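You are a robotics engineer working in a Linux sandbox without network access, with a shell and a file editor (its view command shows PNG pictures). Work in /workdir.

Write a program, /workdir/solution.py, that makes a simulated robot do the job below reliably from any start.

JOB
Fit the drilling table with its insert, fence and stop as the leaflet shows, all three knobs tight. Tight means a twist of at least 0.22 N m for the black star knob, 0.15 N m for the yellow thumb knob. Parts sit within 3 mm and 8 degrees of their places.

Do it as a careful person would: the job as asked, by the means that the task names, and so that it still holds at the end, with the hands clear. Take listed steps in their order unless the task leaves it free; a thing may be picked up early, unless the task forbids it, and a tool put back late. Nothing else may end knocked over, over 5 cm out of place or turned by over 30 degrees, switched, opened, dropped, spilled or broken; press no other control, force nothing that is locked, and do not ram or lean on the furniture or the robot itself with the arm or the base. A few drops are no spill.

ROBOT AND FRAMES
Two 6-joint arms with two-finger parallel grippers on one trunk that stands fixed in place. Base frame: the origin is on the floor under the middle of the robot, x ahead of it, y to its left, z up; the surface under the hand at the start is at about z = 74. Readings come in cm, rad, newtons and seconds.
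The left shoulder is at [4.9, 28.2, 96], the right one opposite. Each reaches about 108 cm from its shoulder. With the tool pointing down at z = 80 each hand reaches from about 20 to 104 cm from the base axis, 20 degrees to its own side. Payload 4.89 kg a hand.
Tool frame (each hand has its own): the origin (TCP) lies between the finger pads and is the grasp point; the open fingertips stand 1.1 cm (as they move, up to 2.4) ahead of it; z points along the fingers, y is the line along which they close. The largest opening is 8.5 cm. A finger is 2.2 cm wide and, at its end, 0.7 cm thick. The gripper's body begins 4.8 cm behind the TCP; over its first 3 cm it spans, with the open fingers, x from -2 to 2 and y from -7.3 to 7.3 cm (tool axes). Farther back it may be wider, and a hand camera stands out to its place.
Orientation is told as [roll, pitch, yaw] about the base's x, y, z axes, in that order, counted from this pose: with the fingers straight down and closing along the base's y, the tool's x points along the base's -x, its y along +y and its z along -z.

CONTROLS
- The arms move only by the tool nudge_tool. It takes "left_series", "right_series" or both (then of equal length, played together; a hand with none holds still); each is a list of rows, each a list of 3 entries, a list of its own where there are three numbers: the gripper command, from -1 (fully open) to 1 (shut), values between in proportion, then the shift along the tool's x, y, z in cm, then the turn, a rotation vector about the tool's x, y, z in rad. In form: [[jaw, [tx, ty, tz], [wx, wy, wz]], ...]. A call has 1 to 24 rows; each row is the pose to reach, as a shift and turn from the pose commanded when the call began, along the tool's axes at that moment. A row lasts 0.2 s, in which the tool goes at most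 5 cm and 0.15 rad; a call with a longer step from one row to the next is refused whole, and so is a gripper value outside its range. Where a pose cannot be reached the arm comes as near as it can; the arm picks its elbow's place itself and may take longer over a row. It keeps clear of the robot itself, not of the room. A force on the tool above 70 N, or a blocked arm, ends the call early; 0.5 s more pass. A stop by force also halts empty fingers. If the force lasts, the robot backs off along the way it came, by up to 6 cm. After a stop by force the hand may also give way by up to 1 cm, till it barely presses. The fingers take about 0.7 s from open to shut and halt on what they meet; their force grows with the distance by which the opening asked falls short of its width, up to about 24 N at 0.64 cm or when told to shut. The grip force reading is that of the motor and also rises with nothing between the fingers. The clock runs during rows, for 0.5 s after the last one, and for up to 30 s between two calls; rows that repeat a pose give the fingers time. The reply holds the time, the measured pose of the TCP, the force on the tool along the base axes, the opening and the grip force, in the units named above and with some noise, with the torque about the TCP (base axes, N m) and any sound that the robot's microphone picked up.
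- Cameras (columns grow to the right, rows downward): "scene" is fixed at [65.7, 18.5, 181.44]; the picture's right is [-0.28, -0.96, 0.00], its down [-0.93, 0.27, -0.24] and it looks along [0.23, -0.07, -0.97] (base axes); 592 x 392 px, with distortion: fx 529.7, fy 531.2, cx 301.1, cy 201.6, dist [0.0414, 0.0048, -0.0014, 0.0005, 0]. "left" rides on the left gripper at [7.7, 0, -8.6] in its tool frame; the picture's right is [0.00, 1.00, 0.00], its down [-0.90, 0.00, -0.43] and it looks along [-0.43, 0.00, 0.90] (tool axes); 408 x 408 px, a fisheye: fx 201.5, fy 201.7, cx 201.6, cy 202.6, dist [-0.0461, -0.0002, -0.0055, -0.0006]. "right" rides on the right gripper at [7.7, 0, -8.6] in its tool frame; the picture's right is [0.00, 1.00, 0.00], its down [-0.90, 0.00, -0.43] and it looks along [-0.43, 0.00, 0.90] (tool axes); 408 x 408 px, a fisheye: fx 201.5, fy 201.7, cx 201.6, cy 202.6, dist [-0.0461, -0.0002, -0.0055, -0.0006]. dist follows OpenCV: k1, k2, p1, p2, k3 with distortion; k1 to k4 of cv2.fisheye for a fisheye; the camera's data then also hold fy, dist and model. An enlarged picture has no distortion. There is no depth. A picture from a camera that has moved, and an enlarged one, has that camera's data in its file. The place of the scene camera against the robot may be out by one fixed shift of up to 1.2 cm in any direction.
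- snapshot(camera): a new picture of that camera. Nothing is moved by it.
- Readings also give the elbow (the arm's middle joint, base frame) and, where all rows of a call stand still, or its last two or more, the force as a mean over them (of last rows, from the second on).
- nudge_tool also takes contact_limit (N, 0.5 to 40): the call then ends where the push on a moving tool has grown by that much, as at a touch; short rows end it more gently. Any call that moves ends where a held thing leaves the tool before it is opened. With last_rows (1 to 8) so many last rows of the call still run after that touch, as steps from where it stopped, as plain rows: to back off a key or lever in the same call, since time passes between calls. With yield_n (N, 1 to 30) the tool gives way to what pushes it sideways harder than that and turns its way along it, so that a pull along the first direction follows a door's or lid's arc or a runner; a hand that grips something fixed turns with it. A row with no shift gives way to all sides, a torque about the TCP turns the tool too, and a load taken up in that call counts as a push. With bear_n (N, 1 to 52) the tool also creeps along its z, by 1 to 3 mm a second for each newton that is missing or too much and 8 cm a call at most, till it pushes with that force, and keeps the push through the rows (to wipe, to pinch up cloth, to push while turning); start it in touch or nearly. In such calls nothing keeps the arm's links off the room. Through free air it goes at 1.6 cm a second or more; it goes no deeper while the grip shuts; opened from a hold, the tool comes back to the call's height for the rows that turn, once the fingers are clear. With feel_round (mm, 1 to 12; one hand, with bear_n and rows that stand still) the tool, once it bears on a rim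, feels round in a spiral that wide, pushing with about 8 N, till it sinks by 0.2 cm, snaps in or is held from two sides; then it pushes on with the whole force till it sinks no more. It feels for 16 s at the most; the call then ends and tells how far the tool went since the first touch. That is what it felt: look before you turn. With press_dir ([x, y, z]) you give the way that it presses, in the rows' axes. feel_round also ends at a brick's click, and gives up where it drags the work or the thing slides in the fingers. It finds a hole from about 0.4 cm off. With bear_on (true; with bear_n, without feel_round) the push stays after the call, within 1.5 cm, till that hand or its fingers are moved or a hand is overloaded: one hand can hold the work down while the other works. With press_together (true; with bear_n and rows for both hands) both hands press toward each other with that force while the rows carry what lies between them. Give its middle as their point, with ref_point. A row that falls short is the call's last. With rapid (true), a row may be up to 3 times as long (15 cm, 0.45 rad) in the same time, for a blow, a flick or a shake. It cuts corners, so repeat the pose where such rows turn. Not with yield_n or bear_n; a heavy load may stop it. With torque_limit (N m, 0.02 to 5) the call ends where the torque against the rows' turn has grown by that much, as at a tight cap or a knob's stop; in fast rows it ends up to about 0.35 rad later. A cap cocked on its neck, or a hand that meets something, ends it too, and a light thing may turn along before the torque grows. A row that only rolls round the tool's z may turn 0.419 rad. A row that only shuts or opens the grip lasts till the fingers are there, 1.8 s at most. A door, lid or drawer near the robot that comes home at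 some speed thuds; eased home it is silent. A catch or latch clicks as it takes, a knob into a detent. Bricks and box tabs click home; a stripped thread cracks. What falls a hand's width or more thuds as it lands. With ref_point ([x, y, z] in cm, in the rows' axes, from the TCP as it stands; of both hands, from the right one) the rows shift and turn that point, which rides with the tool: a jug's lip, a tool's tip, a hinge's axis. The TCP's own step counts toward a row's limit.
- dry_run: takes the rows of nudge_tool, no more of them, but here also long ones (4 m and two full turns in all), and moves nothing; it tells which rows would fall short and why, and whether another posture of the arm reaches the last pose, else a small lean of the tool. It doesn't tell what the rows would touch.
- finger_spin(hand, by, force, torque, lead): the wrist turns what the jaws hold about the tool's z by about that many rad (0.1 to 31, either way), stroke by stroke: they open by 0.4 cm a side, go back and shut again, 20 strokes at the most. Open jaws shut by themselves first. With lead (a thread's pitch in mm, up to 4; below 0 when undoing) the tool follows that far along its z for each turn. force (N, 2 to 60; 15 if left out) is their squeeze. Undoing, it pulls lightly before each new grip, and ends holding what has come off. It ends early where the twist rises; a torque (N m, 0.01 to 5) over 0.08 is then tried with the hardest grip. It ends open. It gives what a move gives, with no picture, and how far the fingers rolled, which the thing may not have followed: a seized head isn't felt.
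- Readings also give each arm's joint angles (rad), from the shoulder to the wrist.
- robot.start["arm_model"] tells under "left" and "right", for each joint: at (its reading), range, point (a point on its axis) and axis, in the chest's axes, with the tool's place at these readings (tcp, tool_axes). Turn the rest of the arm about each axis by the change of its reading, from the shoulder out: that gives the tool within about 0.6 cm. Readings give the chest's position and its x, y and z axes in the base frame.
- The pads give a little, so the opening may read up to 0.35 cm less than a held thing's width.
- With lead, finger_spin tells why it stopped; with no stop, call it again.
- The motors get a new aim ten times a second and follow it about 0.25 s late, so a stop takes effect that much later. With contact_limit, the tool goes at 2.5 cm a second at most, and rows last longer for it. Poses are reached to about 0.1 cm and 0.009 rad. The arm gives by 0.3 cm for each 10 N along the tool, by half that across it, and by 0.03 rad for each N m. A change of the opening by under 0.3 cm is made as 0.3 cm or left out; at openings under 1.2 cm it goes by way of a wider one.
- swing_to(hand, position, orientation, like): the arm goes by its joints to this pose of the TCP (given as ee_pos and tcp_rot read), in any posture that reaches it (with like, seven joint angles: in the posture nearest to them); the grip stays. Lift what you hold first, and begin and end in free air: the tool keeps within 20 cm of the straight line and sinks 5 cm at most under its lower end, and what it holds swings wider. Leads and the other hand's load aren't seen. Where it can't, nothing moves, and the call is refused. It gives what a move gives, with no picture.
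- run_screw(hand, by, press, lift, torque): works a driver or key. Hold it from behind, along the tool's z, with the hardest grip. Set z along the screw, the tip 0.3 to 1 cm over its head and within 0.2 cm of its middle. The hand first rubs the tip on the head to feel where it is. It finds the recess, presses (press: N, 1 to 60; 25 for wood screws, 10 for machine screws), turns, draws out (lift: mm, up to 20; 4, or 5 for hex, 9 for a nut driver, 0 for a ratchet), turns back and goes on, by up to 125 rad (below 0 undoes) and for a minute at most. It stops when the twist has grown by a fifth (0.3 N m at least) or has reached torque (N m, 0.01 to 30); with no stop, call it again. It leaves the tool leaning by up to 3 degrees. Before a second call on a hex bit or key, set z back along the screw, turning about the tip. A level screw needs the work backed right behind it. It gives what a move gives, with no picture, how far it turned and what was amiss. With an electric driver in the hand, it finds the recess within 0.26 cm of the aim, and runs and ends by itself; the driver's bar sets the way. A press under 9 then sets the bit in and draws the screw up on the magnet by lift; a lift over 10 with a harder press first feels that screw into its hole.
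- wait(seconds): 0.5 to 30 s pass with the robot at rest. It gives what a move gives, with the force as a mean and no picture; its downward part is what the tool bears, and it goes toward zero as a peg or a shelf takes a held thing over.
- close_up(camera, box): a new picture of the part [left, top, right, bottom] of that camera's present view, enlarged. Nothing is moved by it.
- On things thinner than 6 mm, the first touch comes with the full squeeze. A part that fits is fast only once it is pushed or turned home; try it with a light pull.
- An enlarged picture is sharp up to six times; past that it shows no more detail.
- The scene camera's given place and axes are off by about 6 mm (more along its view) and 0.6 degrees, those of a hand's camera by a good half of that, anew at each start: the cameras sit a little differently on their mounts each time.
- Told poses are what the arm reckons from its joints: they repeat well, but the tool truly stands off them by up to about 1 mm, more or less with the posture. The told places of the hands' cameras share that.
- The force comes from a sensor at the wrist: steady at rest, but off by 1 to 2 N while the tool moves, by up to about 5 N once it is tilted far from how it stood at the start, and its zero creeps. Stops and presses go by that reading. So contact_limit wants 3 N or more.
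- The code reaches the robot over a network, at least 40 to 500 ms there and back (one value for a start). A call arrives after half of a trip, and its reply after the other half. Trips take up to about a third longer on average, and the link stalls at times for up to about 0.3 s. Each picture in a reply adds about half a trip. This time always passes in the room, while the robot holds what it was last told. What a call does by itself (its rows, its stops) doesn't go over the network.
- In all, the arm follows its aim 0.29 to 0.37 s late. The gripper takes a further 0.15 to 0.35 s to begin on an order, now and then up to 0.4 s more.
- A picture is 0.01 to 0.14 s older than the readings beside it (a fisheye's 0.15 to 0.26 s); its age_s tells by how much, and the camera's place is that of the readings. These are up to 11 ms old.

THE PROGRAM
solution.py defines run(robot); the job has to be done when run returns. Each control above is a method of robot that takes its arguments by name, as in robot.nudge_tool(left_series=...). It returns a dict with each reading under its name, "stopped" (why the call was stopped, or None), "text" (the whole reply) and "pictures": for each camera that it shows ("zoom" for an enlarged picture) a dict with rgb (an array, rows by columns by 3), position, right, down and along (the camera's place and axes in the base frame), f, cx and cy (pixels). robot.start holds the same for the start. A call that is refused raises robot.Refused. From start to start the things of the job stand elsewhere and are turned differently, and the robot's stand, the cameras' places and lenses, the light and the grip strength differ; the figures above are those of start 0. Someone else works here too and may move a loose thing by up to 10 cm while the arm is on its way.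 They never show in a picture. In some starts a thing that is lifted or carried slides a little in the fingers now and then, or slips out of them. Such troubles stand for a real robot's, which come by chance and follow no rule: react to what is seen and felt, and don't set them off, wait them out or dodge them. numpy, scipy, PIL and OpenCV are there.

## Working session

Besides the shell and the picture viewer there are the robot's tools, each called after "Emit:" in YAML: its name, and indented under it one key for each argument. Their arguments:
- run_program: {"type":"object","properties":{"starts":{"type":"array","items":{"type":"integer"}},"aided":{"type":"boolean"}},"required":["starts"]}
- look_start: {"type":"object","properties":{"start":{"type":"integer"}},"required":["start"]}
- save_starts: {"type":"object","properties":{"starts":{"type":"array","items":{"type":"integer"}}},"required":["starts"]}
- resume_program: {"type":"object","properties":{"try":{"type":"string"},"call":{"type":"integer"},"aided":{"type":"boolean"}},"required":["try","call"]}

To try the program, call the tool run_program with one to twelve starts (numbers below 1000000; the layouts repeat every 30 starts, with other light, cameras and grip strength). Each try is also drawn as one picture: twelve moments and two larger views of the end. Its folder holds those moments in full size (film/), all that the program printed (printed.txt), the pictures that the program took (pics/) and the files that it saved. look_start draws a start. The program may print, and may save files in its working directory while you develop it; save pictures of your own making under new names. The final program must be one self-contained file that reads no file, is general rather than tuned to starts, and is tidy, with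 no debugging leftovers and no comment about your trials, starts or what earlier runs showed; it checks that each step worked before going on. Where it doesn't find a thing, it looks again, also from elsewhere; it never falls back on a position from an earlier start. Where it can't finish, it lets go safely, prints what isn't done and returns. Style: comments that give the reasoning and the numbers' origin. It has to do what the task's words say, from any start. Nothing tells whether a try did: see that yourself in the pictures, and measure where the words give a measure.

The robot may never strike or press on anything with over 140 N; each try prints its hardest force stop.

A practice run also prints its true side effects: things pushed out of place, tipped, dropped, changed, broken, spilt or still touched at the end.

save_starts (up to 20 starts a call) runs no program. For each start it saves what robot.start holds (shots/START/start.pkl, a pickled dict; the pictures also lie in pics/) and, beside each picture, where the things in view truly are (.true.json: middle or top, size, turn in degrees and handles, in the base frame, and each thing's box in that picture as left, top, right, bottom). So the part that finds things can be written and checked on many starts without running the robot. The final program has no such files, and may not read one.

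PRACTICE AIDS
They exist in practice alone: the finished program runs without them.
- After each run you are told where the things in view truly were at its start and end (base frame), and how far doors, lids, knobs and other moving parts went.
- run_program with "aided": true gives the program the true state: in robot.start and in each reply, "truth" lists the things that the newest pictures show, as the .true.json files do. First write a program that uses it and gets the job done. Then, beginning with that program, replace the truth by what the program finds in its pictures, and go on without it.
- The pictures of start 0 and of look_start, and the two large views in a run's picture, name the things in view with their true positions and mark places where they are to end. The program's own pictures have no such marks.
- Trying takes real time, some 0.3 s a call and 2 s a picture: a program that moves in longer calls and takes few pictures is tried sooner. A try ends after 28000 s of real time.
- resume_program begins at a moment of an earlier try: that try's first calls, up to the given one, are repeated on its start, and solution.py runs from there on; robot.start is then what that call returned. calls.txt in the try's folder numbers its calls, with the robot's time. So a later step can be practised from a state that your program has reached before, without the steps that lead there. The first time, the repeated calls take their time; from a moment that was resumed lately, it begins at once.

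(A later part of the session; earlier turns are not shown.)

```bash
cd /workdir && cat > /tmp/chk.py <<'EOF'
import numpy as np
# end truth of run 045: table, insert, fence, stop, washers, stars, thumb
D={
20:[(88.0,7.3,-92),(84.0,7.4,-92),(93.3,7.2,-91),(90.0,10.8,-91),(94.3,-2.8),(94.8,17.1),(94.3,-2.8),(94.8,17.2),(91.2,10.7)],
21:[(85.9,8.2,-90),(81.9,8.1,-90),(91.3,8.2,-90),(87.9,11.6,-90),(92.4,-1.9),(92.4,18.1),(92.4,-1.9),(92.5,18.1),(89.0,11.7)],
22:[(87.0,9.5,-89),(83.0,9.4,-89),(92.4,9.6,-89),(88.9,13.0,-89),(93.7,-.4),(93.4,19.6),(93.7,-.4),(93.4,19.6),(90.1,13.0)],
23:[(88.9,7.6,-94),(84.8,7.9,-94),(94.3,7.3,-94),(91.1,11.0,-94),(94.6,-2.8),(96.1,17.2),(94.6,-2.8),(96.1,17.1),(92.3,10.9)],
24:[(85.4,8.5,-87),(81.4,8.3,-87),(90.7,8.8,-87),(87.1,12.1,-87),(92.4,-1.1),(91.3,18.9),(92.4,-1.1),(91.4,18.8),(88.3,12.2)],
25:[(85.5,7.8,-87),(81.5,7.5,-88),(90.9,8.1,-88),(87.3,11.3,-88),(92.4,-2.0),(91.6,18.0),(92.5,-1.9),(91.6,18.1),(88.5,11.5)],
26:[(85.2,7.7,-95),(81.1,8.0,-95),(90.5,7.2,-95),(87.4,10.9,-95),(90.8,-2.9),(92.5,17.1),(90.8,-2.8),(92.5,17.1),(88.6,10.9)],
27:[(88.5,8.5,-90),(84.4,8.4,-90),(93.8,8.6,-90),(90.3,12.0,-90),(95.0,-1.5),(95.0,18.5),(95.0,-1.5),(95.0,18.5),(91.5,12.0)],
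28:[(84.5,7.8,-85),(80.4,7.4,-85),(89.8,8.2,-85),(86.1,11.4,-85),(91.7,-1.7),(90.1,18.2),(91.8,-1.7),(90.1,18.3),(87.2,11.5)],
29:[(85.7,8.1,-96),(81.7,8.5,-96),(91.1,7.5,-96),(88.1,11.3,-96),(91.2,-2.6),(93.2,17.4),(91.2,-2.5),(93.3,17.4),(89.2,11.2)]}
names='insert fence stop wR wL sR sL thumb'.split()
print('    ',*[f'{n:>14}' for n in names])
for s,v in D.items():
    a=np.radians(v[0][2]+90); R=np.array([[np.cos(a),np.sin(a)],[-np.sin(a),np.cos(a)]])
    print(s,' ',*['(%5.2f,%6.2f)'%tuple(R@(np.array(p[:2])-v[0][:2])) for p in v[1:]])
EOF
python3 /tmp/chk.py; sed -n 80,200p solution.py
```

```text
             insert          fence           stop             wR             wL             sR             sL          thumb
20   (-4.00, -0.04) ( 5.30,  0.09) ( 1.88,  3.57) ( 6.65, -9.87) ( 6.45, 10.03) ( 6.65, -9.87) ( 6.45, 10.13) ( 3.08,  3.51)
21   (-4.00, -0.10) ( 5.40,  0.00) ( 2.00,  3.40) ( 6.50,-10.10) ( 6.50,  9.90) ( 6.50,-10.10) ( 6.60,  9.90) ( 3.10,  3.50)
22   (-4.00, -0.03) ( 5.40,  0.01) ( 1.96,  3.47) ( 6.53,-10.02) ( 6.58,  9.99) ( 6.53,-10.02) ( 6.58,  9.99) ( 3.16,  3.45)
23   (-4.11,  0.01) ( 5.41,  0.08) ( 1.96,  3.55) ( 6.41, -9.98) ( 6.51, 10.08) ( 6.41, -9.98) ( 6.52,  9.98) ( 3.16,  3.53)
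24   (-4.00,  0.01) ( 5.31,  0.02) ( 1.89,  3.51) ( 6.49, -9.95) ( 6.44, 10.08) ( 6.49, -9.95) ( 6.53,  9.97) ( 3.09,  3.54)
25   (-4.01, -0.09) ( 5.41,  0.02) ( 1.98,  3.40) ( 6.38,-10.15) ( 6.63,  9.87) ( 6.48,-10.05) ( 6.63,  9.97) ( 3.19,  3.54)
26   (-4.11, -0.06) ( 5.32, -0.04) ( 1.91,  3.38) ( 6.50,-10.07) ( 6.45, 10.00) ( 6.49, -9.97) ( 6.45, 10.00) ( 3.11,  3.48)
27   (-4.10, -0.10) ( 5.30,  0.10) ( 1.80,  3.50) ( 6.50,-10.00) ( 6.50, 10.00) ( 6.50,-10.00) ( 6.50, 10.00) ( 3.00,  3.50)
28   (-4.12, -0.04) ( 5.31, -0.06) ( 1.91,  3.45) ( 6.34,-10.09) ( 6.49,  9.87) ( 6.44,-10.10) ( 6.49,  9.97) ( 3.01,  3.45)
29   (-4.02, -0.02) ( 5.43, -0.03) ( 2.05,  3.43) ( 6.59,-10.07) ( 6.49, 10.03) ( 6.58, -9.97) ( 6.59, 10.04) ( 3.16,  3.45)

BENCH_Z = 74.0
TABLE_THICKNESS, BOARD_THICKNESS, RISER_HEIGHT = 2.5, 0.9, 0.8
TABLE_HALF_DEPTH, TABLE_HALF_WIDTH = 9.5, 13.5
POCKET_X, POCKET_HALF, NOTCH_HALF_WIDTH, NOTCH_END = -4.0, 2.56, 1.21, 4.11
STUD_X, STUD_Y, STUD_HEIGHT = 6.5, 10.0, 3.0
INSERT_HEIGHT = 1.4
FENCE_HEIGHT, FOOT_HEIGHT, HOLE_X = 4.2, 1.5, 3.4
PIN_Y, PIN_HEIGHT = 3.5, 6.4                  # the fence's own stud, called the pin here
STOP_HEIGHT, TAB_UNDERSIDE = 5.2, 4.0          # the tab rests on the wall, the block hangs free
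WASHER_HEIGHT = 0.3
TABLE_BOX = ((-TABLE_HALF_DEPTH, -TABLE_HALF_WIDTH, -2 * TABLE_THICKNESS),
             (TABLE_HALF_DEPTH, TABLE_HALF_WIDTH, 0))
RULER_BOX = (0.6, -12.5, -0.1), (2.0, 12.5, 0)


def line(a, b, step):
    """Points and directions along an edge, short of its rounded corners."""
    a, b = np.array(a, float), np.array(b, float)
    n = int(np.clip(norm(b - a) / step, 3, 30))
    along = 0.06 + 0.88 * (np.arange(n) + 0.5) / n
    return a + along[:, None] * (b - a), np.tile(unit(b - a), (n, 1))


def outline(corners, z, step):
    return [line((*a, z), (*b, z), step) for a, b in zip(corners, corners[1:] + corners[:1])]


def ring(x, y, z, radius, n, lobe=0.0):
    """A circle, or with lobe the six-lobed rim of a knob (one lobe on the x axis)."""
    def at(a):
        r = radius + lobe * np.cos(6 * a)
        return np.c_[x + r * np.cos(a), y + r * np.sin(a), np.full(n, z)]
    a = np.arange(n) * 2 * np.pi / n
    return at(a), unit(at(a + 1e-3) - at(a - 1e-3))


def box_edges(low, high, step):
    corners = [(low[0], low[1]), (high[0], low[1]), (high[0], high[1]), (low[0], high[1])]
    return (outline(corners, low[2], step) + outline(corners, high[2], step)
            + [line((*c, low[2]), (*c, high[2]), step) for c in corners])


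def behind_box(points, eye, low, high, margin=0.03):
    ray = eye - points
    ray = np.where(abs(ray) < 1e-9, 1e-9, ray)
    a, b = (np.add(low, margin) - points) / ray, (np.subtract(high, margin) - points) / ray
    enter, leave = np.minimum(a, b).max(1), np.maximum(a, b).min(1)
    return (enter < leave) & (leave > 0) & (enter < 1)


def behind_post(points, eye, x, y, radius, z0, z1, margin=0.03):
    ray = eye - points
    ray = np.where(abs(ray) < 1e-9, 1e-9, ray)
    a, b = (z0 + margin - points[:, 2]) / ray[:, 2], (z1 - margin - points[:, 2]) / ray[:, 2]
    enter, leave = np.maximum(np.minimum(a, b), 0), np.minimum(np.maximum(a, b), 1)
    start, across = points[:, :2] - (x, y), ray[:, :2]
    nearest = np.clip(-(start * across).sum(1) / (across ** 2).sum(1), enter, leave)
    return (enter < leave) & (norm(start + nearest[:, None] * across, axis=1) < radius - margin)


def box_distance(points, low, high):
    beyond = np.maximum(low - points, points - high)
    return norm(np.maximum(beyond, 0), axis=1) + np.minimum(beyond.max(1), 0)


class Shape:
    """Edges to look for, and the solids (boxes, upright cylinders) that hide what is behind."""

    def __init__(self, name, edges, colour, boxes=(), posts=(), flanks=(), period=2 * np.pi):
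        self.name, self.colour, self.period = name, colour, period
        self.boxes, self.posts, self.flanks = boxes, posts, flanks
        self.points = np.vstack([e[0] for e in edges])
        self.directions = np.vstack([e[1] for e in edges])
        self.extremes = np.vstack([self.points] + [(x, y, top) for x, y, _, _, top in posts])
        low, high = self.points.min(0), self.points.max(0)
        self.middle, self.radius = (low + high) / 2, norm(high - low) / 2
        self.large = self.radius > 8
        # Points inside the solids: in a picture they must have the thing's colour.
        share = np.random.default_rng(0).uniform(0.12, 0.88, (40, 3))
        circle = np.c_[np.cos(np.arange(24) * 2.4), np.sin(np.arange(24) * 2.4)]
        self.core = np.vstack(
            [a + share * np.subtract(b, a) for a, b in boxes]
            + [np.c_[(x, y) + 0.7 * r * circle, z0 + share[:24, 2] * (z1 - z0)]
               for x, y, r, z0, z1 in posts if r > 0.5])

    def hides(self, points, eye, margin=0.03):
        hidden = np.zeros(len(points), bool)
        for box in self.boxes:
            hidden |= behind_box(points, eye, *box, margin)
        for post in self.posts:
            hidden |= behind_post(points, eye, *post, margin)
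        return hidden

    def distance(self, points):
        """From points in the shape's frame to its solids; below zero inside."""
        gaps = [box_distance(points, *box) for box in self.boxes]
        for x, y, radius, z0, z1 in self.posts:
            polar = np.c_[norm(points[:, :2] - (x, y), axis=1), points[:, 2]]
            gaps.append(box_distance(polar, (-radius, z0), (radius, z1)))
        return np.min(gaps, axis=0)

    def seen_from(self, eye):
        """Edge points and directions in view from eye, with the outlines of round flanks."""
        edges = [(self.points, self.directions)]
        for radius, z0, z1 in self.flanks:
            bearing = np.arctan2(eye[1], eye[0])
            grazing = np.arccos(min(1.0, radius / max(norm(eye[:2]), 1e-6)))
            for a in (bearing + grazing, bearing - grazing):
                foot = (radius * np.cos(a), radius * np.sin(a))
                edges.append(line((*foot, z0), (*foot, z1), 0.15))
        points, directions = (np.vstack([e[k] for e in edges]) for k in (0, 1))
        seen = ~self.hides(points, eye)
        return points[seen], directions[seen]


def make_table():
    p, n, e = POCKET_HALF, NOTCH_HALF_WIDTH, NOTCH_END
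    half = [(-p, -p), (-p, -n), (-e, -n), (-e, n), (-p, n), (-p, p)]
    pocket = [(POCKET_X + s * x, s * y) for s in (1, -1) for x, y in half]
    d, w = TABLE_HALF_DEPTH, TABLE_HALF_WIDTH
```

```bash
cd /workdir && sed -n 60,260p runs/045_start27/calls.txt | cut -c1-150 | grep -v -E "close_up|dry_run" | head -130; ls runs/045_start27/pics | wc -l
```

```text
60 84.0 s nudge_tool
61 85.9 s nudge_tool
64 89.8 s nudge_tool
67 93.6 s nudge_tool
70 97.5 s nudge_tool
73 101.3 s nudge_tool
75 105.5 s nudge_tool
77 110.3 s nudge_tool
80 114.2 s nudge_tool
83 118.4 s nudge_tool
84 120.3 s nudge_tool
87 123.5 s nudge_tool
88 125.4 s nudge_tool
91 127.8 s nudge_tool
92 132.6 s nudge_tool
93 136.1 s nudge_tool
95 137.1 s nudge_tool
96 138.2 s nudge_tool
97 141.3 s nudge_tool
98 143.1 s nudge_tool
99 144.6 s nudge_tool
101 149.2 s nudge_tool
102 150.3 s nudge_tool
103 152.2 s nudge_tool
104 153.5 s nudge_tool
106 157.5 s nudge_tool
109 161.3 s nudge_tool
111 163.7 s nudge_tool
112 165.8 s nudge_tool
113 168.7 s nudge_tool
114 172.3 s nudge_tool
115 173.8 s nudge_tool
116 174.7 s nudge_tool
117 176.4 s nudge_tool
118 179.3 s nudge_tool
119 181.5 s nudge_tool
120 183.0 s nudge_tool
121 183.9 s nudge_tool
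122 186.2 s nudge_tool
123 187.5 s nudge_tool
124 191.2 s nudge_tool
136 197.5 s nudge_tool
139 201.2 s nudge_tool
142 206.2 s nudge_tool
143 207.3 s nudge_tool
146 218.3 s nudge_tool
149 222.2 s nudge_tool
152 226.1 s nudge_tool
155 229.9 s nudge_tool
158 232.4 s nudge_tool
159 237.1 s nudge_tool
160 238.6 s nudge_tool
161 240.2 s nudge_tool
163 241.2 s nudge_tool
164 245.9 s nudge_tool
165 248.3 s nudge_tool
166 249.6 s nudge_tool
167 251.5 s nudge_tool
168 252.9 s nudge_tool
170 257.4 s nudge_tool
173 261.2 s nudge_tool
175 263.6 s nudge_tool
176 265.7 s nudge_tool
177 267.8 s nudge_tool
178 271.2 s nudge_tool
179 272.7 s nudge_tool
180 273.6 s nudge_tool
181 275.8 s nudge_tool
182 277.1 s nudge_tool
183 280.8 s nudge_tool
195 287.2 s nudge_tool
198 290.9 s nudge_tool
201 295.9 s nudge_tool
202 297.0 s nudge_tool
205 308.2 s nudge_tool
208 312.0 s nudge_tool
211 316.1 s nudge_tool
214 319.8 s nudge_tool
217 322.1 s nudge_tool
218 326.9 s nudge_tool
219 328.4 s nudge_tool
220 329.9 s nudge_tool
222 330.9 s nudge_tool
223 335.7 s nudge_tool
224 337.4 s nudge_tool
225 338.9 s nudge_tool
227 341.1 s nudge_tool
228 342.6 s nudge_tool
231 344.1 s nudge_tool
232 345.3 s nudge_tool
233 346.4 s nudge_tool
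234 349.9 s nudge_tool
235 351.4 s nudge_tool
236 352.3 s nudge_tool
238 356.3 s nudge_tool
241 360.1 s nudge_tool
243 362.6 s nudge_tool
244 365.3 s nudge_tool
245 369.2 s nudge_tool
246 370.8 s nudge_tool
247 371.7 s nudge_tool
248 373.8 s nudge_tool
249 377.6 s nudge_tool
250 379.1 s nudge_tool
251 380.0 s nudge_tool
253 382.8 s nudge_tool
256 386.6 s nudge_tool
259 391.7 s nudge_tool
396
```

Emit:
look_start:
  start: 27

```text
t: 0.0
left_ee_pos: [41.71, 60.83, 103.41]
left_tcp_rot: [0.0, 0.0, 0.002]
left_force: [0.0, 0.0, 0.0]
left_ft_torque: [0.0, 0.0, 0.0]
left_finger_gap: 8.53
left_grip_force: 0.1
left_joint angles: [-0.824, -0.236, 0.0, 2.056, 1.822, 1.571, -0.822]
left_elbow: [-0.21, 34.29, 137.29]
right_ee_pos: [51.45, -22.21, 107.77]
right_tcp_rot: [0.0, 0.0, 0.0]
right_force: [0.0, 0.0, 0.0]
right_ft_torque: [0.0, 0.0, 0.0]
right_finger_gap: 8.53
right_grip_force: 0.1
right_joint angles: [0.136, -0.021, 0.0, 1.759, 1.737, 1.571, 0.138]
right_elbow: [5.0, -41.4, 138.51]
chest position: [-0.0, -0.01, 96.01]
chest axes: [[1.0, 0.0, 0.0], [0.0, 1.0, 0.0], [0.0, 0.0, 1.0]]
pictures: runs/046_start27/pics/000_scene.png, runs/046_start27/pics/000_right.png, runs/046_start27/pics/000_left.png
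```

```bash
cd /workdir && ls runs/045_start27/pics | grep png | sed -n 20,110p | tr '\n' ' '; grep -n "slipped out" solution.py; grep -n "^def \|^class \|    def " src/f_job.py src/e_grips.py src/d_hand.py
```

```text
042_zoom.png 049_zoom.png 062_zoom.png 066_zoom.png 073_zoom.png 077_zoom.png 080_zoom.png 084_zoom.png 087_zoom.png 092_zoom.png 096_zoom.png 101_zoom.png 105_zoom.png 112_zoom.png 119_zoom.png 127_zoom.png 131_zoom.png 149_zoom.png 150_zoom.png 151_zoom.png 152_zoom.png 153_zoom.png 154_zoom.png 155_zoom.png 156_zoom.png 157_zoom.png 158_zoom.png 161_zoom.png 164_zoom.png 169_zoom.png 173_zoom.png 176_zoom.png 180_zoom.png 183_zoom.png 190_zoom.png 200_zoom.png 203_zoom.png 215_zoom.png 216_zoom.png 217_zoom.png 218_zoom.png 219_zoom.png 220_zoom.png 221_zoom.png 222_zoom.png 223_zoom.png 224_zoom.png 227_zoom.png 230_zoom.png 235_zoom.png 238_zoom.png 242_zoom.png 245_zoom.png 248_zoom.png 255_zoom.png 260_zoom.png 263_zoom.png 264_zoom.png 274_zoom.png 277_zoom.png 290_zoom.png 293_zoom.png 297_zoom.png 300_zoom.png 305_zoom.png 312_zoom.png 315_zoom.png 316_zoom.png 327_zoom.png 330_zoom.png 333_zoom.png 336_zoom.png 342_zoom.png 345_zoom.png 351_zoom.png 356_zoom.png 363_zoom.png 369_zoom.png 372_zoom.png 373_zoom.png 377_zoom.png 385_zoom.png 388_zoom.png 391_zoom.png 394_zoom.png 398_zoom.png 401_zoom.png 407_zoom.png 412_zoom.png 415_zoom.png 416_zoom.png 733:            raise Retry('the %s slipped out of the fingers' % part.shape.name)
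src/f_job.py:14:def on_bench(points):
src/f_job.py:19:class Part:
src/f_job.py:20:    def __init__(self, shape, T):
src/f_job.py:27:    def middle(self):
src/f_job.py:31:    def extremes(self):
src/f_job.py:35:class Bench:
src/f_job.py:38:    def __init__(self, robot):
src/f_job.py:43:    def others(self, part):
src/f_job.py:46:    def update(self, part, T):
src/f_job.py:55:    def skyline(self, a, b, margin, load=None):
src/f_job.py:62:    def clearance(self, T, opening, part):
src/f_job.py:73:    def room_round(self, points, part):
src/f_job.py:79:    def travel(self, hand, T):
src/f_job.py:102:    def park(self, hand):
src/f_job.py:108:    def use(self, hand):
src/f_job.py:112:    def hand_for(self, point):
src/f_job.py:117:    def learn_grey(self, view):
src/f_job.py:123:    def scene_view(self, corner=(0, 0), share=1.0):
src/f_job.py:128:    def overviews(self, first=None):
src/f_job.py:142:    def view_of(self, hand, point, distance, yaw, radius, lean=0.0):
src/f_job.py:153:    def survey(self, wanted):
src/f_job.py:179:    def calibrate(self, hand, table):
src/f_job.py:198:    def correct_scene(self, error):
src/f_job.py:208:    def measure(self, hand, part, least):
src/f_job.py:237:    def make_out(self, part, place):
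src/f_job.py:261:    def seek_table(self, table):
src/f_job.py:267:    def seek_part(self, part):
src/f_job.py:289:    def seek(self, part):
src/f_job.py:301:    def locate(self, part, hand=None):
src/f_job.py:317:class Handling(Bench):
src/f_job.py:320:    def can_grip(self, hand, part, grip, lean, room):
src/f_job.py:326:    def fitting_grip(self, hand, part):
src/f_job.py:338:    def rescue_grip(self, hand, part):
src/f_job.py:357:    def drag(self, hand, part):
src/f_job.py:383:    def pick(self, hand, part, grip, lean):
src/f_job.py:423:    def check_hold(self, hand):
src/f_job.py:432:        def slipped(slide, swing=0.0):
src/f_job.py:453:    def set_down(self, hand, rest=np.eye(3)):
src/f_job.py:482:    def let_go(self):
src/f_job.py:499:class Job(Handling):
src/f_job.py:502:    def draw_near(self, table):
src/f_job.py:522:    def push_back(self, table):
src/f_job.py:539:    def lower(self, hand, fit, left):
src/f_job.py:556:    def seat(self, hand, base, offset):
src/f_job.py:561:        def over(height, standoff=0.0):
src/f_job.py:588:    def insert_is_home(self, insert, table):
src/f_job.py:607:    def in_place(self, part, base, offset, above=0.0):
src/f_job.py:615:    def put(self, part, base, offset):
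src/f_job.py:620:        def distance():
src/f_job.py:647:    def tighten(self, knob, base, offset):
src/f_job.py:674:    def fit(self, part, base, offset):
src/f_job.py:685:    def attempt(self, step, *arguments):
src/f_job.py:695:    def prepare(self):
src/f_job.py:708:    def run(self, to_do):
src/f_job.py:726:def run(robot):
src/e_grips.py:5:class Grip:
src/e_grips.py:9:    def __init__(self, point, yaw, width, depth, spare=0.8, play=1.0, roll=0.0):
src/e_grips.py:13:    def tool(self, T, lean):
src/e_grips.py:18:def way_up(G):
src/e_grips.py:23:def knob_grips(knob, across_flats, across_lobes):
src/e_grips.py:31:def endwise(point, length):
src/d_hand.py:5:class Failed(Exception):
src/d_hand.py:9:class Retry(Exception):
src/d_hand.py:17:def tool_pose(position, yaw=0.0, lean=0.0):
src/d_hand.py:22:def tool_yaw(T):
src/d_hand.py:26:def between(A, B, step=4.0, angle=0.13):
src/d_hand.py:36:class Hand:
src/d_hand.py:37:    def __init__(self, robot, name):
src/d_hand.py:47:    def read(self, reply):
src/d_hand.py:53:    def rows(self, poses):
src/d_hand.py:58:    def play(self, poses, **options):
src/d_hand.py:77:    def check_load(self):
src/d_hand.py:86:    def go(self, *targets, step=4.0, still=0, **options):
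src/d_hand.py:93:    def rise(self, by, **options):
src/d_hand.py:96:    def feel_to(self, T):
src/d_hand.py:100:    def press_down(self, force, **options):
src/d_hand.py:103:    def grip(self, opening):
src/d_hand.py:107:    def release(self, by):
src/d_hand.py:111:    def spin(self, torque, pitch):
src/d_hand.py:116:    def try_twist(self, enough):
src/d_hand.py:118:        def twist():
src/d_hand.py:131:    def reaches(self, T):
src/d_hand.py:137:    def settle_at(self, T, tolerance=0.025):
src/d_hand.py:150:    def look(self, point, radius):
src/d_hand.py:165:    def viewpoint(self, point, distance, yaw, lean=0.0):
```

```bash
cd /workdir && cat src/f_job.py
```

```text
# -------------------------------------------------------------------------------------- job

BOARD_Z, TABLE_Z = BENCH_Z + BOARD_THICKNESS, BENCH_Z + TABLE_THICKNESS
WORK_X = 65.0          # with the table's middle here, either hand reaches every stud upright
BENCH_Y = 8.0          # about the middle of the bench, which is 120 cm wide
HIGHEST_Z = TABLE_Z + PIN_HEIGHT + 2.5                 # of a part's middle
BARE_BENCH = np.array([62.0, 0.0, BENCH_Z])
MOST_YAW = 2.4         # of the tool: the wrist has to be able to turn on from there
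MOST_TILT = 1.18       # of the tool: beyond this the wrist comes down to the bench


def on_bench(points):
    """The part of the bench between its front edge and the leaflet that the arms can get to."""
    return (points[..., 0] > 49.5) & (points[..., 0] < 106) & (abs(points[..., 1] - BENCH_Y) < 56)


class Part:
    def __init__(self, shape, T):
        self.shape, self.pose = shape, T
        self.base = None         # what it is fitted to, and moves with
        self.lost = False
        self.failed_grips = []   # where it lies now

    @property
    def middle(self):
        return apply(self.pose, self.shape.middle)

    @property
    def extremes(self):
        return apply(self.pose, self.shape.extremes)


class Bench:
    """Knows where everything is, finds it again, and moves the hands about without touching it."""

    def __init__(self, robot):
        self.robot, self.scene, self.parts = robot, Camera('scene'), []
        self.left, self.right = self.hands = Hand(robot, 'left'), Hand(robot, 'right')
        self.measured = {}       # which hand has measured a part since anything was last touched

    def others(self, part):
        return [(p.shape, p.pose) for p in self.parts if p is not part and not p.lost]

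    def update(self, part, T):
        log('  update', part.shape.name, fmt(T), 'by', np.round((T - part.pose)[:3, 3], 3))
        for p in self.parts:
            if p.base is part:
                self.update(p, T @ inverse(part.pose) @ p.pose)
        part.pose = T

    # ---------------------------------------------------------------------------- moving

    def skyline(self, a, b, margin, load=None):
        """The top of the tallest thing within margin of the level line from a to b."""
        points = np.vstack([p.extremes for p in self.parts if p is not load] + [(*a[:2], BOARD_Z)])
        offsets, way = points[:, :2] - a[:2], (b - a)[:2]
        share = np.clip(offsets @ way / (way @ way + 1e-6), 0, 1)
        return points[norm(offsets - share[:, None] * way, axis=1) < margin, 2].max()

    def clearance(self, T, opening, part):
        """The least distance from the hand at T to the bench and to all things but the part."""
        boxes, points = gripper_boxes(opening), apply(T, gripper_points(opening))
        gaps = [points[:, 2].min() - BENCH_Z]
        for shape, P in self.others(part):
            if gaps[0] > 0 and norm((P - T)[:3, 3]) < shape.radius + 30:
                local = apply(inverse(T) @ P, shape.extremes)
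                gaps.append(shape.distance(apply(inverse(P), points)).min())
                gaps += [box_distance(local, *box).min() for box in boxes]
        return min(gaps)

    def room_round(self, points, part):
        """The least distance from the points to things, other than the part, that stand above their foot."""
        points = points[points[:, 2] > points[:, 2].min() + 0.15]
        return min(shape.distance(apply(inverse(P), points)).min() for shape, P in self.others(part)
                   if apply(P, shape.extremes)[:, 2].max() > points[:, 2].min())

    def travel(self, hand, T):
        """Across and down to T, rising as the way demands: hand and load stay 1.5 cm clear of
        everything known, and no higher, so that a load has not far to fall."""
        body = gripper_points(hand.opening)
        if hand.load:
            body = np.vstack([body, apply(hand.held, hand.load.shape.extremes)])
        path = [hand.aim] + between(hand.aim, T, 3.0, 0.11)
        below = max(-(body @ P[2, :3]).min() for P in path)
        lean = max(np.sqrt(1 - min(P[2, 2] ** 2, 1)) for P in path)
        margin = (4 + hand.load.shape.radius if hand.load else 12) + 20 * max(lean - 0.3, 0)
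        way, height = [], -np.inf
        for A, B in zip(path, path[1:] + [T]):
            height = max(height, self.skyline(A[:3, 3], B[:3, 3], margin, hand.load) + below + 1.5)
            least = min(hand.aim[2, 3], T[2, 3]) if hand.load else A[2, 3]
            way.append(shifted(A, (max(height, least) - A[2, 3]) * UP))
        way.insert(0, way[0])                    # the arm lags, and would cut the first corner
        if way[-1][2, 3] > T[2, 3] + 0.5:        # down among things, which may have been moved
            arrived = hand.go(*way) and hand.go(T, step=0.5, still=2, contact_limit=7)
        else:
            arrived = hand.go(*way, T, still=2)
        if not arrived:
            raise Retry('the %s hand was stopped on its way' % hand.name)

    def park(self, hand):
        """Beside the robot, out of the other arm's way and the scene camera's view."""
        T = tool_pose((52, 48 * hand.side, 102))
        if norm((hand.aim - T)[:3, 3]) > 1:
            hand.go(shifted(hand.aim, max(0, 94 - hand.aim[2, 3]) * UP), T)

    def use(self, hand):
        self.park(self.right if hand is self.left else self.left)
        return hand

    def hand_for(self, point):
        return self.use(self.left if point[1] > 3 else self.right)

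    # --------------------------------------------------------------------------- looking

    def learn_grey(self, view):
        """The camera's tint, from the bare front part of the bench."""
        grid = BARE_BENCH + [(x, y, 0) for x in range(-10, 11, 2) for y in range(-30, 31, 2)]
        view.camera.grey = np.median(view.tint_at(grid), axis=0)
        log('grey', view.camera.name, view.camera.grey)

    def scene_view(self, corner=(0, 0), share=1.0):
        size = np.array(self.robot.start['pictures']['scene']['rgb'].shape[1::-1])
        box = np.r_[corner * size, np.add(corner, share) * size].astype(int).tolist()
        return View(self.robot.close_up(camera='scene', box=box)['pictures']['zoom'], self.scene)

    def overviews(self, first=None):
        """Sets of views of the whole bench: the scene camera's, whole and in overlapping tiles
        enlarged 2.4 times; then, for as long as more are wanted, the hands' from place to place."""
        for hand in self.hands:
            self.park(hand)
        corners = product((0, 0.29, 0.58), repeat=2)
        yield [self.scene_view()] + [self.scene_view(corner, 0.42) for corner in corners]
        points = [np.array([x, y, BOARD_Z]) for y in (42, 12, -18, -40) for x in (90, 64)]
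        if first is not None:
            yield [self.view_of(self.hand_for(first), first, 30, yaw, 16) for yaw in (0.8, -0.8)]
            points.sort(key=lambda point: norm(point - first))
        for point in points:
            yield [self.view_of(self.hand_for(point), point, 36, 0, 24)]

    def view_of(self, hand, point, distance, yaw, radius, lean=0.0):
        """Move so that the camera faces the point, fingertips clear of what is there, and look."""
        for more in (0, 0.15, 0.3, 0.45):
            T = hand.viewpoint(point, distance, yaw, lean + more)
            short = self.skyline(T[:3, 3], T[:3, 3], 8) + 4.0 - T[2, 3]
            T = hand.viewpoint(point, distance + 1.3 * max(short, 0), yaw, lean + more)
            if hand.reaches(T):
                break
        self.travel(hand, T)
        return hand.look(point, radius)

    def survey(self, wanted):
        """Find the wanted things, each standing upright at about its given height."""
        for hand in self.hands:
            self.learn_grey(self.view_of(self.use(hand), BARE_BENCH + (0, 10 * hand.side, 0), 36, 0, 14))
            self.park(hand)
        whole = self.scene_view()
        self.learn_grey(whole)
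        found = [None] * len(wanted)
        for views in self.overviews():
            for k, (shape, z) in enumerate(wanted):
                if found[k] is None:
                    suited = views[:1] if shape.large else views[1:] or views
                    T = find(shape, suited, on_bench, self.others(None), flat(0, 0, z))
                    if T is not None:
                        log('survey', shape.name, fmt(T))
                        found[k] = Part(shape, T)
                        self.parts.append(found[k])
            if all(found):
                break
        else:
            raise Failed('the %s was not found' % wanted[found.index(None)][0].name)
        for T in find_boards(whole, on_bench, self.others(None)):
            washers = [p for p in found if p.shape is WASHER and norm((p.pose - T)[:2, 3]) < BOARD.radius]
            self.parts += [Part(BOARD, T)] + [Part(RISER, flat(*p.pose[:3, 3], yaw_of(T))) for p in washers]
        return found

    def calibrate(self, hand, table):
        """Find how the hand's camera sits: the table must come out the same from every side."""
        self.use(hand).grip(OPEN)
        if table.lost:
            self.seek(table)
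        middle, others = apply(table.pose, (-1, 0, 0)), self.others(table)
        views = [self.view_of(hand, middle, 25, yaw, 17, lean)
                 for yaw, lean in ((-1.5, 0), (-0.7, 0.3), (0, 0), (0.7, -0.3), (1.5, 0))]
        hand.camera.mount = np.eye(4)
        T = search(TABLE, views[2], turned_about(TABLE, table.pose, 0.07), 3, others)[0]
        for reach in (1.0, 0.5, 0.2):
            T, matched = refine(TABLE, T, views, LEVEL, reach, others, calibrate=True)
        log('calib', hand.name, fmt(T), matched, np.round(hand.camera.mount[:3, 3], 2), np.round(rotvec(hand.camera.mount[:3, :3]), 4))
        if matched < 0.85:
            hand.camera.mount, table.lost = np.eye(4), True
            raise Retry('the table does not look the same from all sides')
        self.update(table, T)
        self.measured[table] = hand

    def correct_scene(self, error):
        """The scene camera is out by up to 2.5 cm, and by much the same everywhere: move it, and all
        that only it has placed. A larger error means that the table was moved instead."""
        if norm(error) < 3:
            axes = View(self.robot.start['pictures']['scene'], self.scene).told[:3, :3]
            self.scene.mount = pose(error @ axes)
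            for part in self.parts:
                if part not in self.measured:
                    part.pose = shifted(part.pose, error)

    def measure(self, hand, part, least):
        """Look at a part from two sides; returns whether at least that share of its edges is there."""
        shape, others, views, T = part.shape, self.others(part), [], part.pose
        doubt = LEVEL if shape is TABLE or part.base else UPRIGHT
        distance = 16 + 0.65 * shape.radius      # as near as the fingers allow, with all of it in view
        for yaw, room in ((0.45, 3.5), (-0.45, 1.5)):
            views.append(self.view_of(hand, apply(T, shape.middle), distance, yaw, shape.radius + room))
            T, worth = search(shape, views[-1], turned_about(shape, T, 0.1), room - 0.5, others, doubt)
            log('  measure', shape.name, fmt(T), 'worth %.2f' % worth)
            if worth < least - 0.15:
                return False
        for reach in (0.5, 0.15):
            T, matched = refine(shape, T, views, doubt, reach, others)
        if doubt is UPRIGHT:                     # it may have come to rest aslant
            aslant = T
            for reach in (0.5, 0.15):
                aslant, better = refine(shape, aslant, views, FREE, reach, others)
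            log('  aslant', fmt(aslant), 'matched %.2f' % better)
            plainly = tilt_of(aslant) * shape.radius > 0.2 and better > matched + 0.06
            if plainly or (tilt_of(T) > 0.02 and better >= matched):
                T = aslant
        # The arm's told pose is out by up to 0.1 cm, so each view may have the part that much aside.
        matched = np.mean([refine(shape, T, [view], NUDGED, 0.15, others)[1] for view in views])
        log('  measure', shape.name, fmt(T), 'matched %.2f' % matched)
        if matched > least:
            self.update(part, T)
            self.measured[part] = hand
        return matched > least

    def make_out(self, part, place):
        """Look at a place from three sides for the part, any way up; returns its worth and pose."""
        shape, others, hand, first = part.shape, self.others(part), self.hand_for(place), place
        views, sightings, room = [], [], shape.radius + 4.5
        for yaw in (0, 0.9, -0.9):               # its height is not known until the sight lines cross
            views.append(self.view_of(hand, place, 19 + 0.65 * shape.radius, yaw, room))
            near = likely_places(shape, views[-1], place[2], lambda p: norm(p - place, axis=-1) < room,
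                                 others, 3)
            near.sort(key=lambda found: 0.03 * norm(found[1] - place) - found[0])
            sightings.append(near[0][1] if near else place)
            place = np.clip(crossing(views, sightings), first - room, first + room)
            place[2] = np.clip(crossing(views, sightings)[2], BENCH_Z + 0.5 * shape.middle[2], HIGHEST_Z)
        T, worth = find_tumbled(shape, views, place, others)
        log('  make out', shape.name, fmt(T), np.round(apply(T, shape.middle), 2), 'from', np.round(first, 1), np.round(place, 1), 'worth %.2f' % worth)
        # Of the poses that look the same, keep the one nearest to how the part stood.
        flips = [np.eye(3)] + [turn((np.pi, 0, 0))] * (shape in (INSERT, WASHER))
        spins = turns(round(2 * np.pi / (shape.period or 2 * np.pi)))
        same = [T @ pose(shape.middle, turn((0, 0, a)) @ R) @ pose(-shape.middle)
                for R, a in product(flips, spins)]
        T = max(same, key=lambda P: 9 * P[2, 2] + np.trace(P[:3, :3].T @ part.pose[:3, :3]))
        if tilt_of(T) < 0.05:                    # within what three views can tell
            T = flat(*apply(T, shape.middle), yaw_of(T)) @ pose(-shape.middle)
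        return worth, T

    def seek_table(self, table):
        """The table stays flat, so it is found as it was at first. What is fitted has gone with it."""
        loose = [(p.shape, p.pose) for p in self.parts if p is not table and not p.base and not p.lost]
        poses = (find(TABLE, views[:1], on_bench, loose, flat(0, 0, TABLE_Z)) for views in self.overviews())
        return next((T for T in poses if T is not None), None)

    def seek_part(self, part):
        """In each overview, the three likeliest new places are looked at closely. A doubtful find
        counts only once the part's last place has been seen too."""
        shape, last, tried = part.shape, np.r_[part.middle[:2], TABLE_Z], []
        best, best_worth = None, 0.55
        for number, views in enumerate(self.overviews(last)):
            places = [found for view in views
< truncated lines 274-446 >
...= inverse(hand.tool) @ T, T
        log('  hold', shape.name, np.round((hand.held - before)[:3, 3], 2), np.round(rotvec(hand.held[:3, :3] @ before[:3, :3].T), 3), 'matched %.2f' % matched)
        if matched < 0.45:
            hand.held = before
            hand.play([hand.aim] * 2)            # tells whether it is still there at all
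            raise Retry('the %s is not seen well in the fingers' % shape.name)

    def set_down(self, hand, rest=np.eye(3)):
        """Put the load on a free bit of the bench, turned by rest from upright, and let go."""
        part, places, upright = hand.load, [], rest[2, 2] > 0.99
        height = BENCH_Z - (part.shape.extremes @ rest[2]).min()
        # Near the robot and well beside the table, a hand can lean any way to take the part again.
        for x, aside, yaw in product((60, 68), (38, 32, 44, 26), np.arange(-3, 3.1, 0.5)):
            P = flat(x, BENCH_Y + hand.side * aside, height, yaw) @ pose(rotation=rest)
            T = P @ inverse(hand.held)
            free = self.skyline(P[:3, 3], P[:3, 3], part.shape.radius + 6, part) <= BOARD_Z
            if free and abs(tool_yaw(T)) < 1.7:
                facing = abs(yaw_of(P)) * (part.shape in (INSERT, FENCE, STOP)) if upright else P[0, 2]
                places.append((0.2 * (x + abs(aside - 37)) + abs(tool_yaw(T)) / 2 + facing, T))
        # If need be the fingertips touch down first, and the part falls the last centimetre.
        for room, (_, T) in product((0.9, 0.2), sorted(places, key=lambda place: place[0])):
            if self.clearance(shifted(T, 1.5 * UP), hand.gap + 1.5, part) > room and hand.reaches(T):
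                break
        else:
            raise Retry('there is no room to put the %s down' % part.shape.name)
        resting = T @ hand.held
        self.travel(hand, shifted(T, 1.5 * UP))
        self.check_hold(hand)
        hand.go(shifted(resting @ inverse(hand.held), 0.8 * UP))
        hand.feel_to(shifted(resting @ inverse(hand.held), -0.8 * UP))
        log('  set down', fmt(part.pose), 'left %.2f' % (part.pose[2, 3] - height))
        hand.release(1.5)
        part.pose = resting
        hand.go(hand.aim @ pose((0, 0, -3)), step=1.0)
        hand.rise(5)

    def let_go(self):
        """After a mishap: put down what is held, and get the hands up and away from things."""
        self.measured.clear()
        for hand in self.hands:
            try:
                if hand.load:
                    self.set_down(hand)
            except (Retry, self.robot.Refused) as reason:
                print('While putting it down:', reason)
            if hand.load:                        # then on whatever is below
                hand.load.lost, hand.load = True, None
                hand.feel_to(shifted(hand.aim, (BENCH_Z - hand.aim[2, 3]) * UP))
            if hand.aim[2, 3] < 90:
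                hand.release(0.8)
                hand.rise(max(90 - hand.aim[2, 3], 3))


class Job(Handling):
    """The steps of the leaflet."""

    def draw_near(self, table):
        """Two fingers spread in the pocket pull on its front wall, either side of the notch. The
        table leaves along its own axis, so that it brushes neither board beside it."""
        hand = self.locate(table, self.left)
        if table.pose[0, 3] > WORK_X + 3:
            self.measured.clear()
            hand.grip(2.0)
            G = table.pose @ tool_pose((POCKET_X - 1.2, 0, fingertip_reach(2.0) - 1.1))
            self.travel(hand, shifted(G, 1.6 * UP))
            hand.feel_to(G)
            if hand.tool[2, 3] > G[2, 3] + 0.7:
                raise Retry('the fingers missed the pocket')
            pull = (WORK_X - table.pose[0, 3]) * table.pose[:3, 0]
            hand.go(shifted(hand.aim, pull - 0.4 * table.pose[:3, 0]), shifted(hand.aim, pull), step=1.0)
            hand.rise(4)
            self.update(table, shifted(table.pose, pull))
            self.locate(table, hand)
        if table.pose[0, 3] > WORK_X + 3:
            raise Retry('the table did not come along')

    def push_back(self, table):
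        """The open fingers push on the table's front edge, which keeps it from turning."""
        hand = self.locate(table, self.left)
        if (inverse(table.pose) @ self.table_home)[0, 3] > 0.25:
            self.measured.clear()
            hand.grip(OPEN)
            fingers = tool_pose((-TABLE_HALF_DEPTH - 1.1, 0, fingertip_reach(OPEN) - 1.6))
            self.travel(hand, table.pose @ pose((-1, 0, 0)) @ fingers)
            beyond = self.table_home @ pose((0.12, 0, 0))        # by what the arm gives under the push
            hand.go(table.pose @ fingers, beyond @ fingers, step=0.5, contact_limit=40)
            self.update(table, flat(*(hand.tool @ inverse(fingers))[:2, 3], TABLE_Z, tool_yaw(hand.tool)))
            hand.go(shifted(hand.aim, (-1, 0, 0)), shifted(hand.aim, (-1, 0, 12)))
            self.locate(table, hand)
        log('HOME', fmt(inverse(self.table_home) @ table.pose))
        if (inverse(table.pose) @ self.table_home)[0, 3] > 1:
            raise Retry('the table is not back in its place')

    def lower(self, hand, fit, left):
        """Go down by the height that is left; returns whether the load got there. If it catches, press
        lightly; then feel round for the hole or, if it is in already, press harder."""
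        for effort in range(3):
            if effort == 2 and left() > fit.entry - 0.5:
                hand.press_down(8, feel_round=3)
            elif effort:
                hand.press_down(8 * effort)
            if not effort or fit.slack / 2 < left() < fit.entry - 0.5:
                hand.feel_to(shifted(hand.aim, (hand.tool[2, 3] - hand.aim[2, 3] - left() - 0.2) * UP))
            if left() > fit.slack:
                self.check_hold(hand)            # it may only have slid down in the fingers
            log('  lowered', hand.load.shape.name, effort, 'left %.2f' % left())
            if left() < fit.slack:
                return True
        return False

    def seat(self, hand, base, offset):
        """Bring the load to offset on base, straight down from just above where the two meet."""
        part = hand.load
        shape, fit, came = part.shape, FITS[part.shape], yaw_of(part.pose)

        def over(height, standoff=0.0):
            goal = base.pose @ pose(np.add(offset, (-standoff, 0, height)))
            if shape in (WASHER, STAR, THUMB):
                askew = wrap(fit.yaw - tool_yaw(goal @ inverse(hand.held)))
            else:
                askew = shape.period * round(wrap(came - yaw_of(goal)) / shape.period)
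            return goal @ flat(0, 0, 0, askew) @ inverse(hand.held)

        self.travel(hand, over(fit.entry + 1.5, fit.standoff))
        for attempt in range(3):
            view = hand.look(base.middle, 20)
            T, matched = refine(base.shape, base.pose, [view], LEVEL, 0.6, self.others(base))
            log('  base matched %.2f' % matched, np.round((T - base.pose)[:3, 3], 2), '%.3f' % (yaw_of(T) - yaw_of(base.pose)))
            if matched < 0.5:
                raise Retry('the %s has moved' % base.shape.name)
            if attempt or norm((T - base.pose)[:3, 3]) > 0.2:
                self.update(base, T)
            self.check_hold(hand)
            hand.settle_at(over(fit.entry + 0.4))
            if self.lower(hand, fit, lambda: hand.tool[2, 3] - over(0)[2, 3]):
                hand.release(0.4 if shape is INSERT else 0.8)
                part.pose = over(0) @ hand.held
                hand.rise(fit.entry + 2.5)
                return
            hand.rise(over(fit.entry + 1.5)[2, 3] - hand.aim[2, 3], still=3)
        raise Retry('the %s does not go on' % shape.name)

    def insert_is_home(self, insert, table):
        """An insert in its pocket has no edges of its own to see, so it is pressed home and its height
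        is felt, at two opposite corners. 5 N make the arm give by 0.15 cm, which its readings show."""
        hand = self.locate(table, self.left)
        self.measured.clear()
        hand.grip(SHUT)
        for x, y in ((1.2, 1.5), (-1.2, -1.5)):
            G = table.pose @ tool_pose((POCKET_X + x, y, fingertip_reach(0)))
            self.travel(hand, shifted(G, 2 * UP))
            if hand.feel_to(shifted(G, -0.7 * UP)):
                hand.press_down(6)
            proud = hand.tool[2, 3] - G[2, 3]
            log('  insert proud %.2f' % proud)
            hand.rise(2)
            if abs(proud) > 0.2:
                return False
        insert.pose = table.pose @ flat(POCKET_X, 0, -INSERT_HEIGHT)
        return True

    def in_place(self, part, base, offset, above=0.0):
        """By the job's own measure of 3 mm and 8 degrees; up to above higher will do."""
        T = inverse(base.pose) @ part.pose
        off = T[:3, 3] - offset
        askew = abs(yaw_of(T)) if part.shape in (FENCE, STOP) else 0
        log('PLACE', part.shape.name, np.round(off, 2), 'tilt %.3f askew %.3f' % (tilt_of(T), askew))
        return norm(off[:2]) < 0.3 and -0.3 < off[2] < 0.3 + above and max(tilt_of(T), askew) < np.radians(8)

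    def put(self, part, base, offset):
        """One round towards having the part at offset on base; returns whether it is there. A knob
        is there when it stands on its thread."""
        travel = THREADS[part.shape].travel if part.shape in THREADS else 0.0

        def distance():
            return norm((part.middle - apply(base.pose, offset))[:2])

        # An insert that was lost near its pocket may have fallen into it.
        if part.shape is INSERT and distance() < (6 if part.lost else 2):
            if self.insert_is_home(part, base):
                return True
            part.lost = True
        if part.lost:
            self.seek(part)
        if distance() > 4:                       # else the hand that brought it there carries on
            self.worker = self.hand_for(part.middle)
        hand = self.locate(base, self.worker)
        self.locate(part, hand)
        if self.in_place(part, base, offset, travel):
            return True
        way = self.fitting_grip(hand, part)
        if way:
            self.pick(hand, part, *way)
            self.seat(hand, base, np.add(offset, travel * UP))
        elif way := self.rescue_grip(hand, part):
            self.pick(hand, part, *way[:2])
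            self.set_down(hand, way[2])
        else:
            self.drag(hand, part)
        return False

    def tighten(self, knob, base, offset):
        """Run a knob that stands on its thread down and tight; then check its twist and its height."""
        shape, thread, hand = knob.shape, THREADS[knob.shape], self.worker
        self.measured.clear()
        # The pads lie on the head's flats, and end at its underside, clear of the fence's wall.
        yaw = wrap(yaw_of(knob.pose), shape.period)
        width = FITTING_GRIPS[shape][0].width
        height = knob.pose[2, 3] + shape.neck + fingertip_reach(width)
        G = tool_pose((*apply(base.pose, offset)[:2], height), yaw)
        hand.grip(width + 1.2)
        self.travel(hand, shifted(G, 2 * UP))
        hand.settle_at(shifted(G, 1.8 * UP), 0.04)
        if hand.feel_to(G):
            raise Retry('the fingers met something above the %s' % shape.name)
        for _ in range(5):                       # a call does about 2.7 turns of the 6 that it takes
            hand.spin(thread.torque, thread.pitch)
            if hand.stopped:
                break
        twist = hand.try_twist(0.8 * thread.torque) if hand.stopped else 0.0
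        hand.grip(width + 1.5)
        hand.rise(4)
        knob.pose = shifted(knob.pose, (apply(base.pose, offset)[2] - knob.pose[2, 3]) * UP)
        self.locate(base, hand)
        self.locate(knob, hand)
        if twist < 1.15 * thread.tight or not self.in_place(knob, base, offset):
            raise Retry('the %s is not down and tight (%.2f N m)' % (shape.name, twist))

    def fit(self, part, base, offset):
        for _ in range(8):
            if self.put(part, base, offset):
                break
        else:
            raise Failed('the %s could not be fitted' % part.shape.name)
        if part.shape in THREADS:
            self.tighten(part, base, offset)
        part.base, part.lost = base, False
        part.pose = flat(*part.pose[:2, 3], apply(base.pose, offset)[2], yaw_of(part.pose))

    def attempt(self, step, *arguments):
        for _ in range(6):
            try:
                return step(*arguments)
            except (Retry, self.robot.Refused) as reason:
                print('Trying again:', reason)
                log('RETRY', reason)
                self.let_go()
        raise Failed('trying again did not help')

    def prepare(self):
        """Find everything and bring the table within reach; returns the parts."""
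        table, *parts = self.survey(
            [(TABLE, TABLE_Z), (FENCE, BOARD_Z), (STOP, BOARD_Z), (INSERT, BOARD_Z), (THUMB, BOARD_Z)]
            + [(STAR, BOARD_Z)] * 2 + [(WASHER, BOARD_Z + RISER_HEIGHT)] * 2)
        roughly = table.middle
        self.attempt(self.calibrate, self.left, table)
        self.correct_scene(table.middle - roughly)
        self.table_home, self.worker = table.pose, self.left
        self.attempt(self.draw_near, table)
        self.attempt(self.calibrate, self.right, table)
        return table, *parts

    def run(self, to_do):
        """Work off the list of steps; what is left in it has not been done."""
        table, fence, stop, insert, thumb, star, other_star, washer, other_washer = self.prepare()
        stop_z = FENCE_HEIGHT - TAB_UNDERSIDE
        for part, base, offset in ((insert, table, (POCKET_X, 0, -INSERT_HEIGHT)),
                                   (fence, table, (STUD_X - HOLE_X, 0, 0)),
                                   (washer, table, (STUD_X, STUD_Y, FOOT_HEIGHT)),
                                   (other_washer, table, (STUD_X, -STUD_Y, FOOT_HEIGHT)),
                                   (star, table, (STUD_X, STUD_Y, FOOT_HEIGHT + WASHER_HEIGHT)),
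                                   (other_star, table, (STUD_X, -STUD_Y, FOOT_HEIGHT + WASHER_HEIGHT)),
                                   (stop, fence, (0, PIN_Y, stop_z)),
                                   (thumb, fence, (0, PIN_Y, stop_z + STOP_HEIGHT))):
            self.attempt(self.fit, part, base, offset)
            to_do.pop(0)
        self.attempt(self.push_back, table)
        to_do.pop(0)


def run(robot):
    robot = Watch(robot)
    job = Job(robot)
    robot.job = job
    to_do = ['insert', 'fence', 'left washer', 'right washer', 'left star knob', 'right star knob',
             'stop', 'thumb knob', 'table back in its place']
    try:
        job.run(to_do)
    except Exception as reason:                  # whatever it is, the hands must end empty and clear
        log(__import__('traceback').format_exc())
        print('Stopped: %s. Not done: %s.' % (reason, ', '.join(to_do)))
        job.let_go()
    for hand in job.hands:
        job.park(hand)
```

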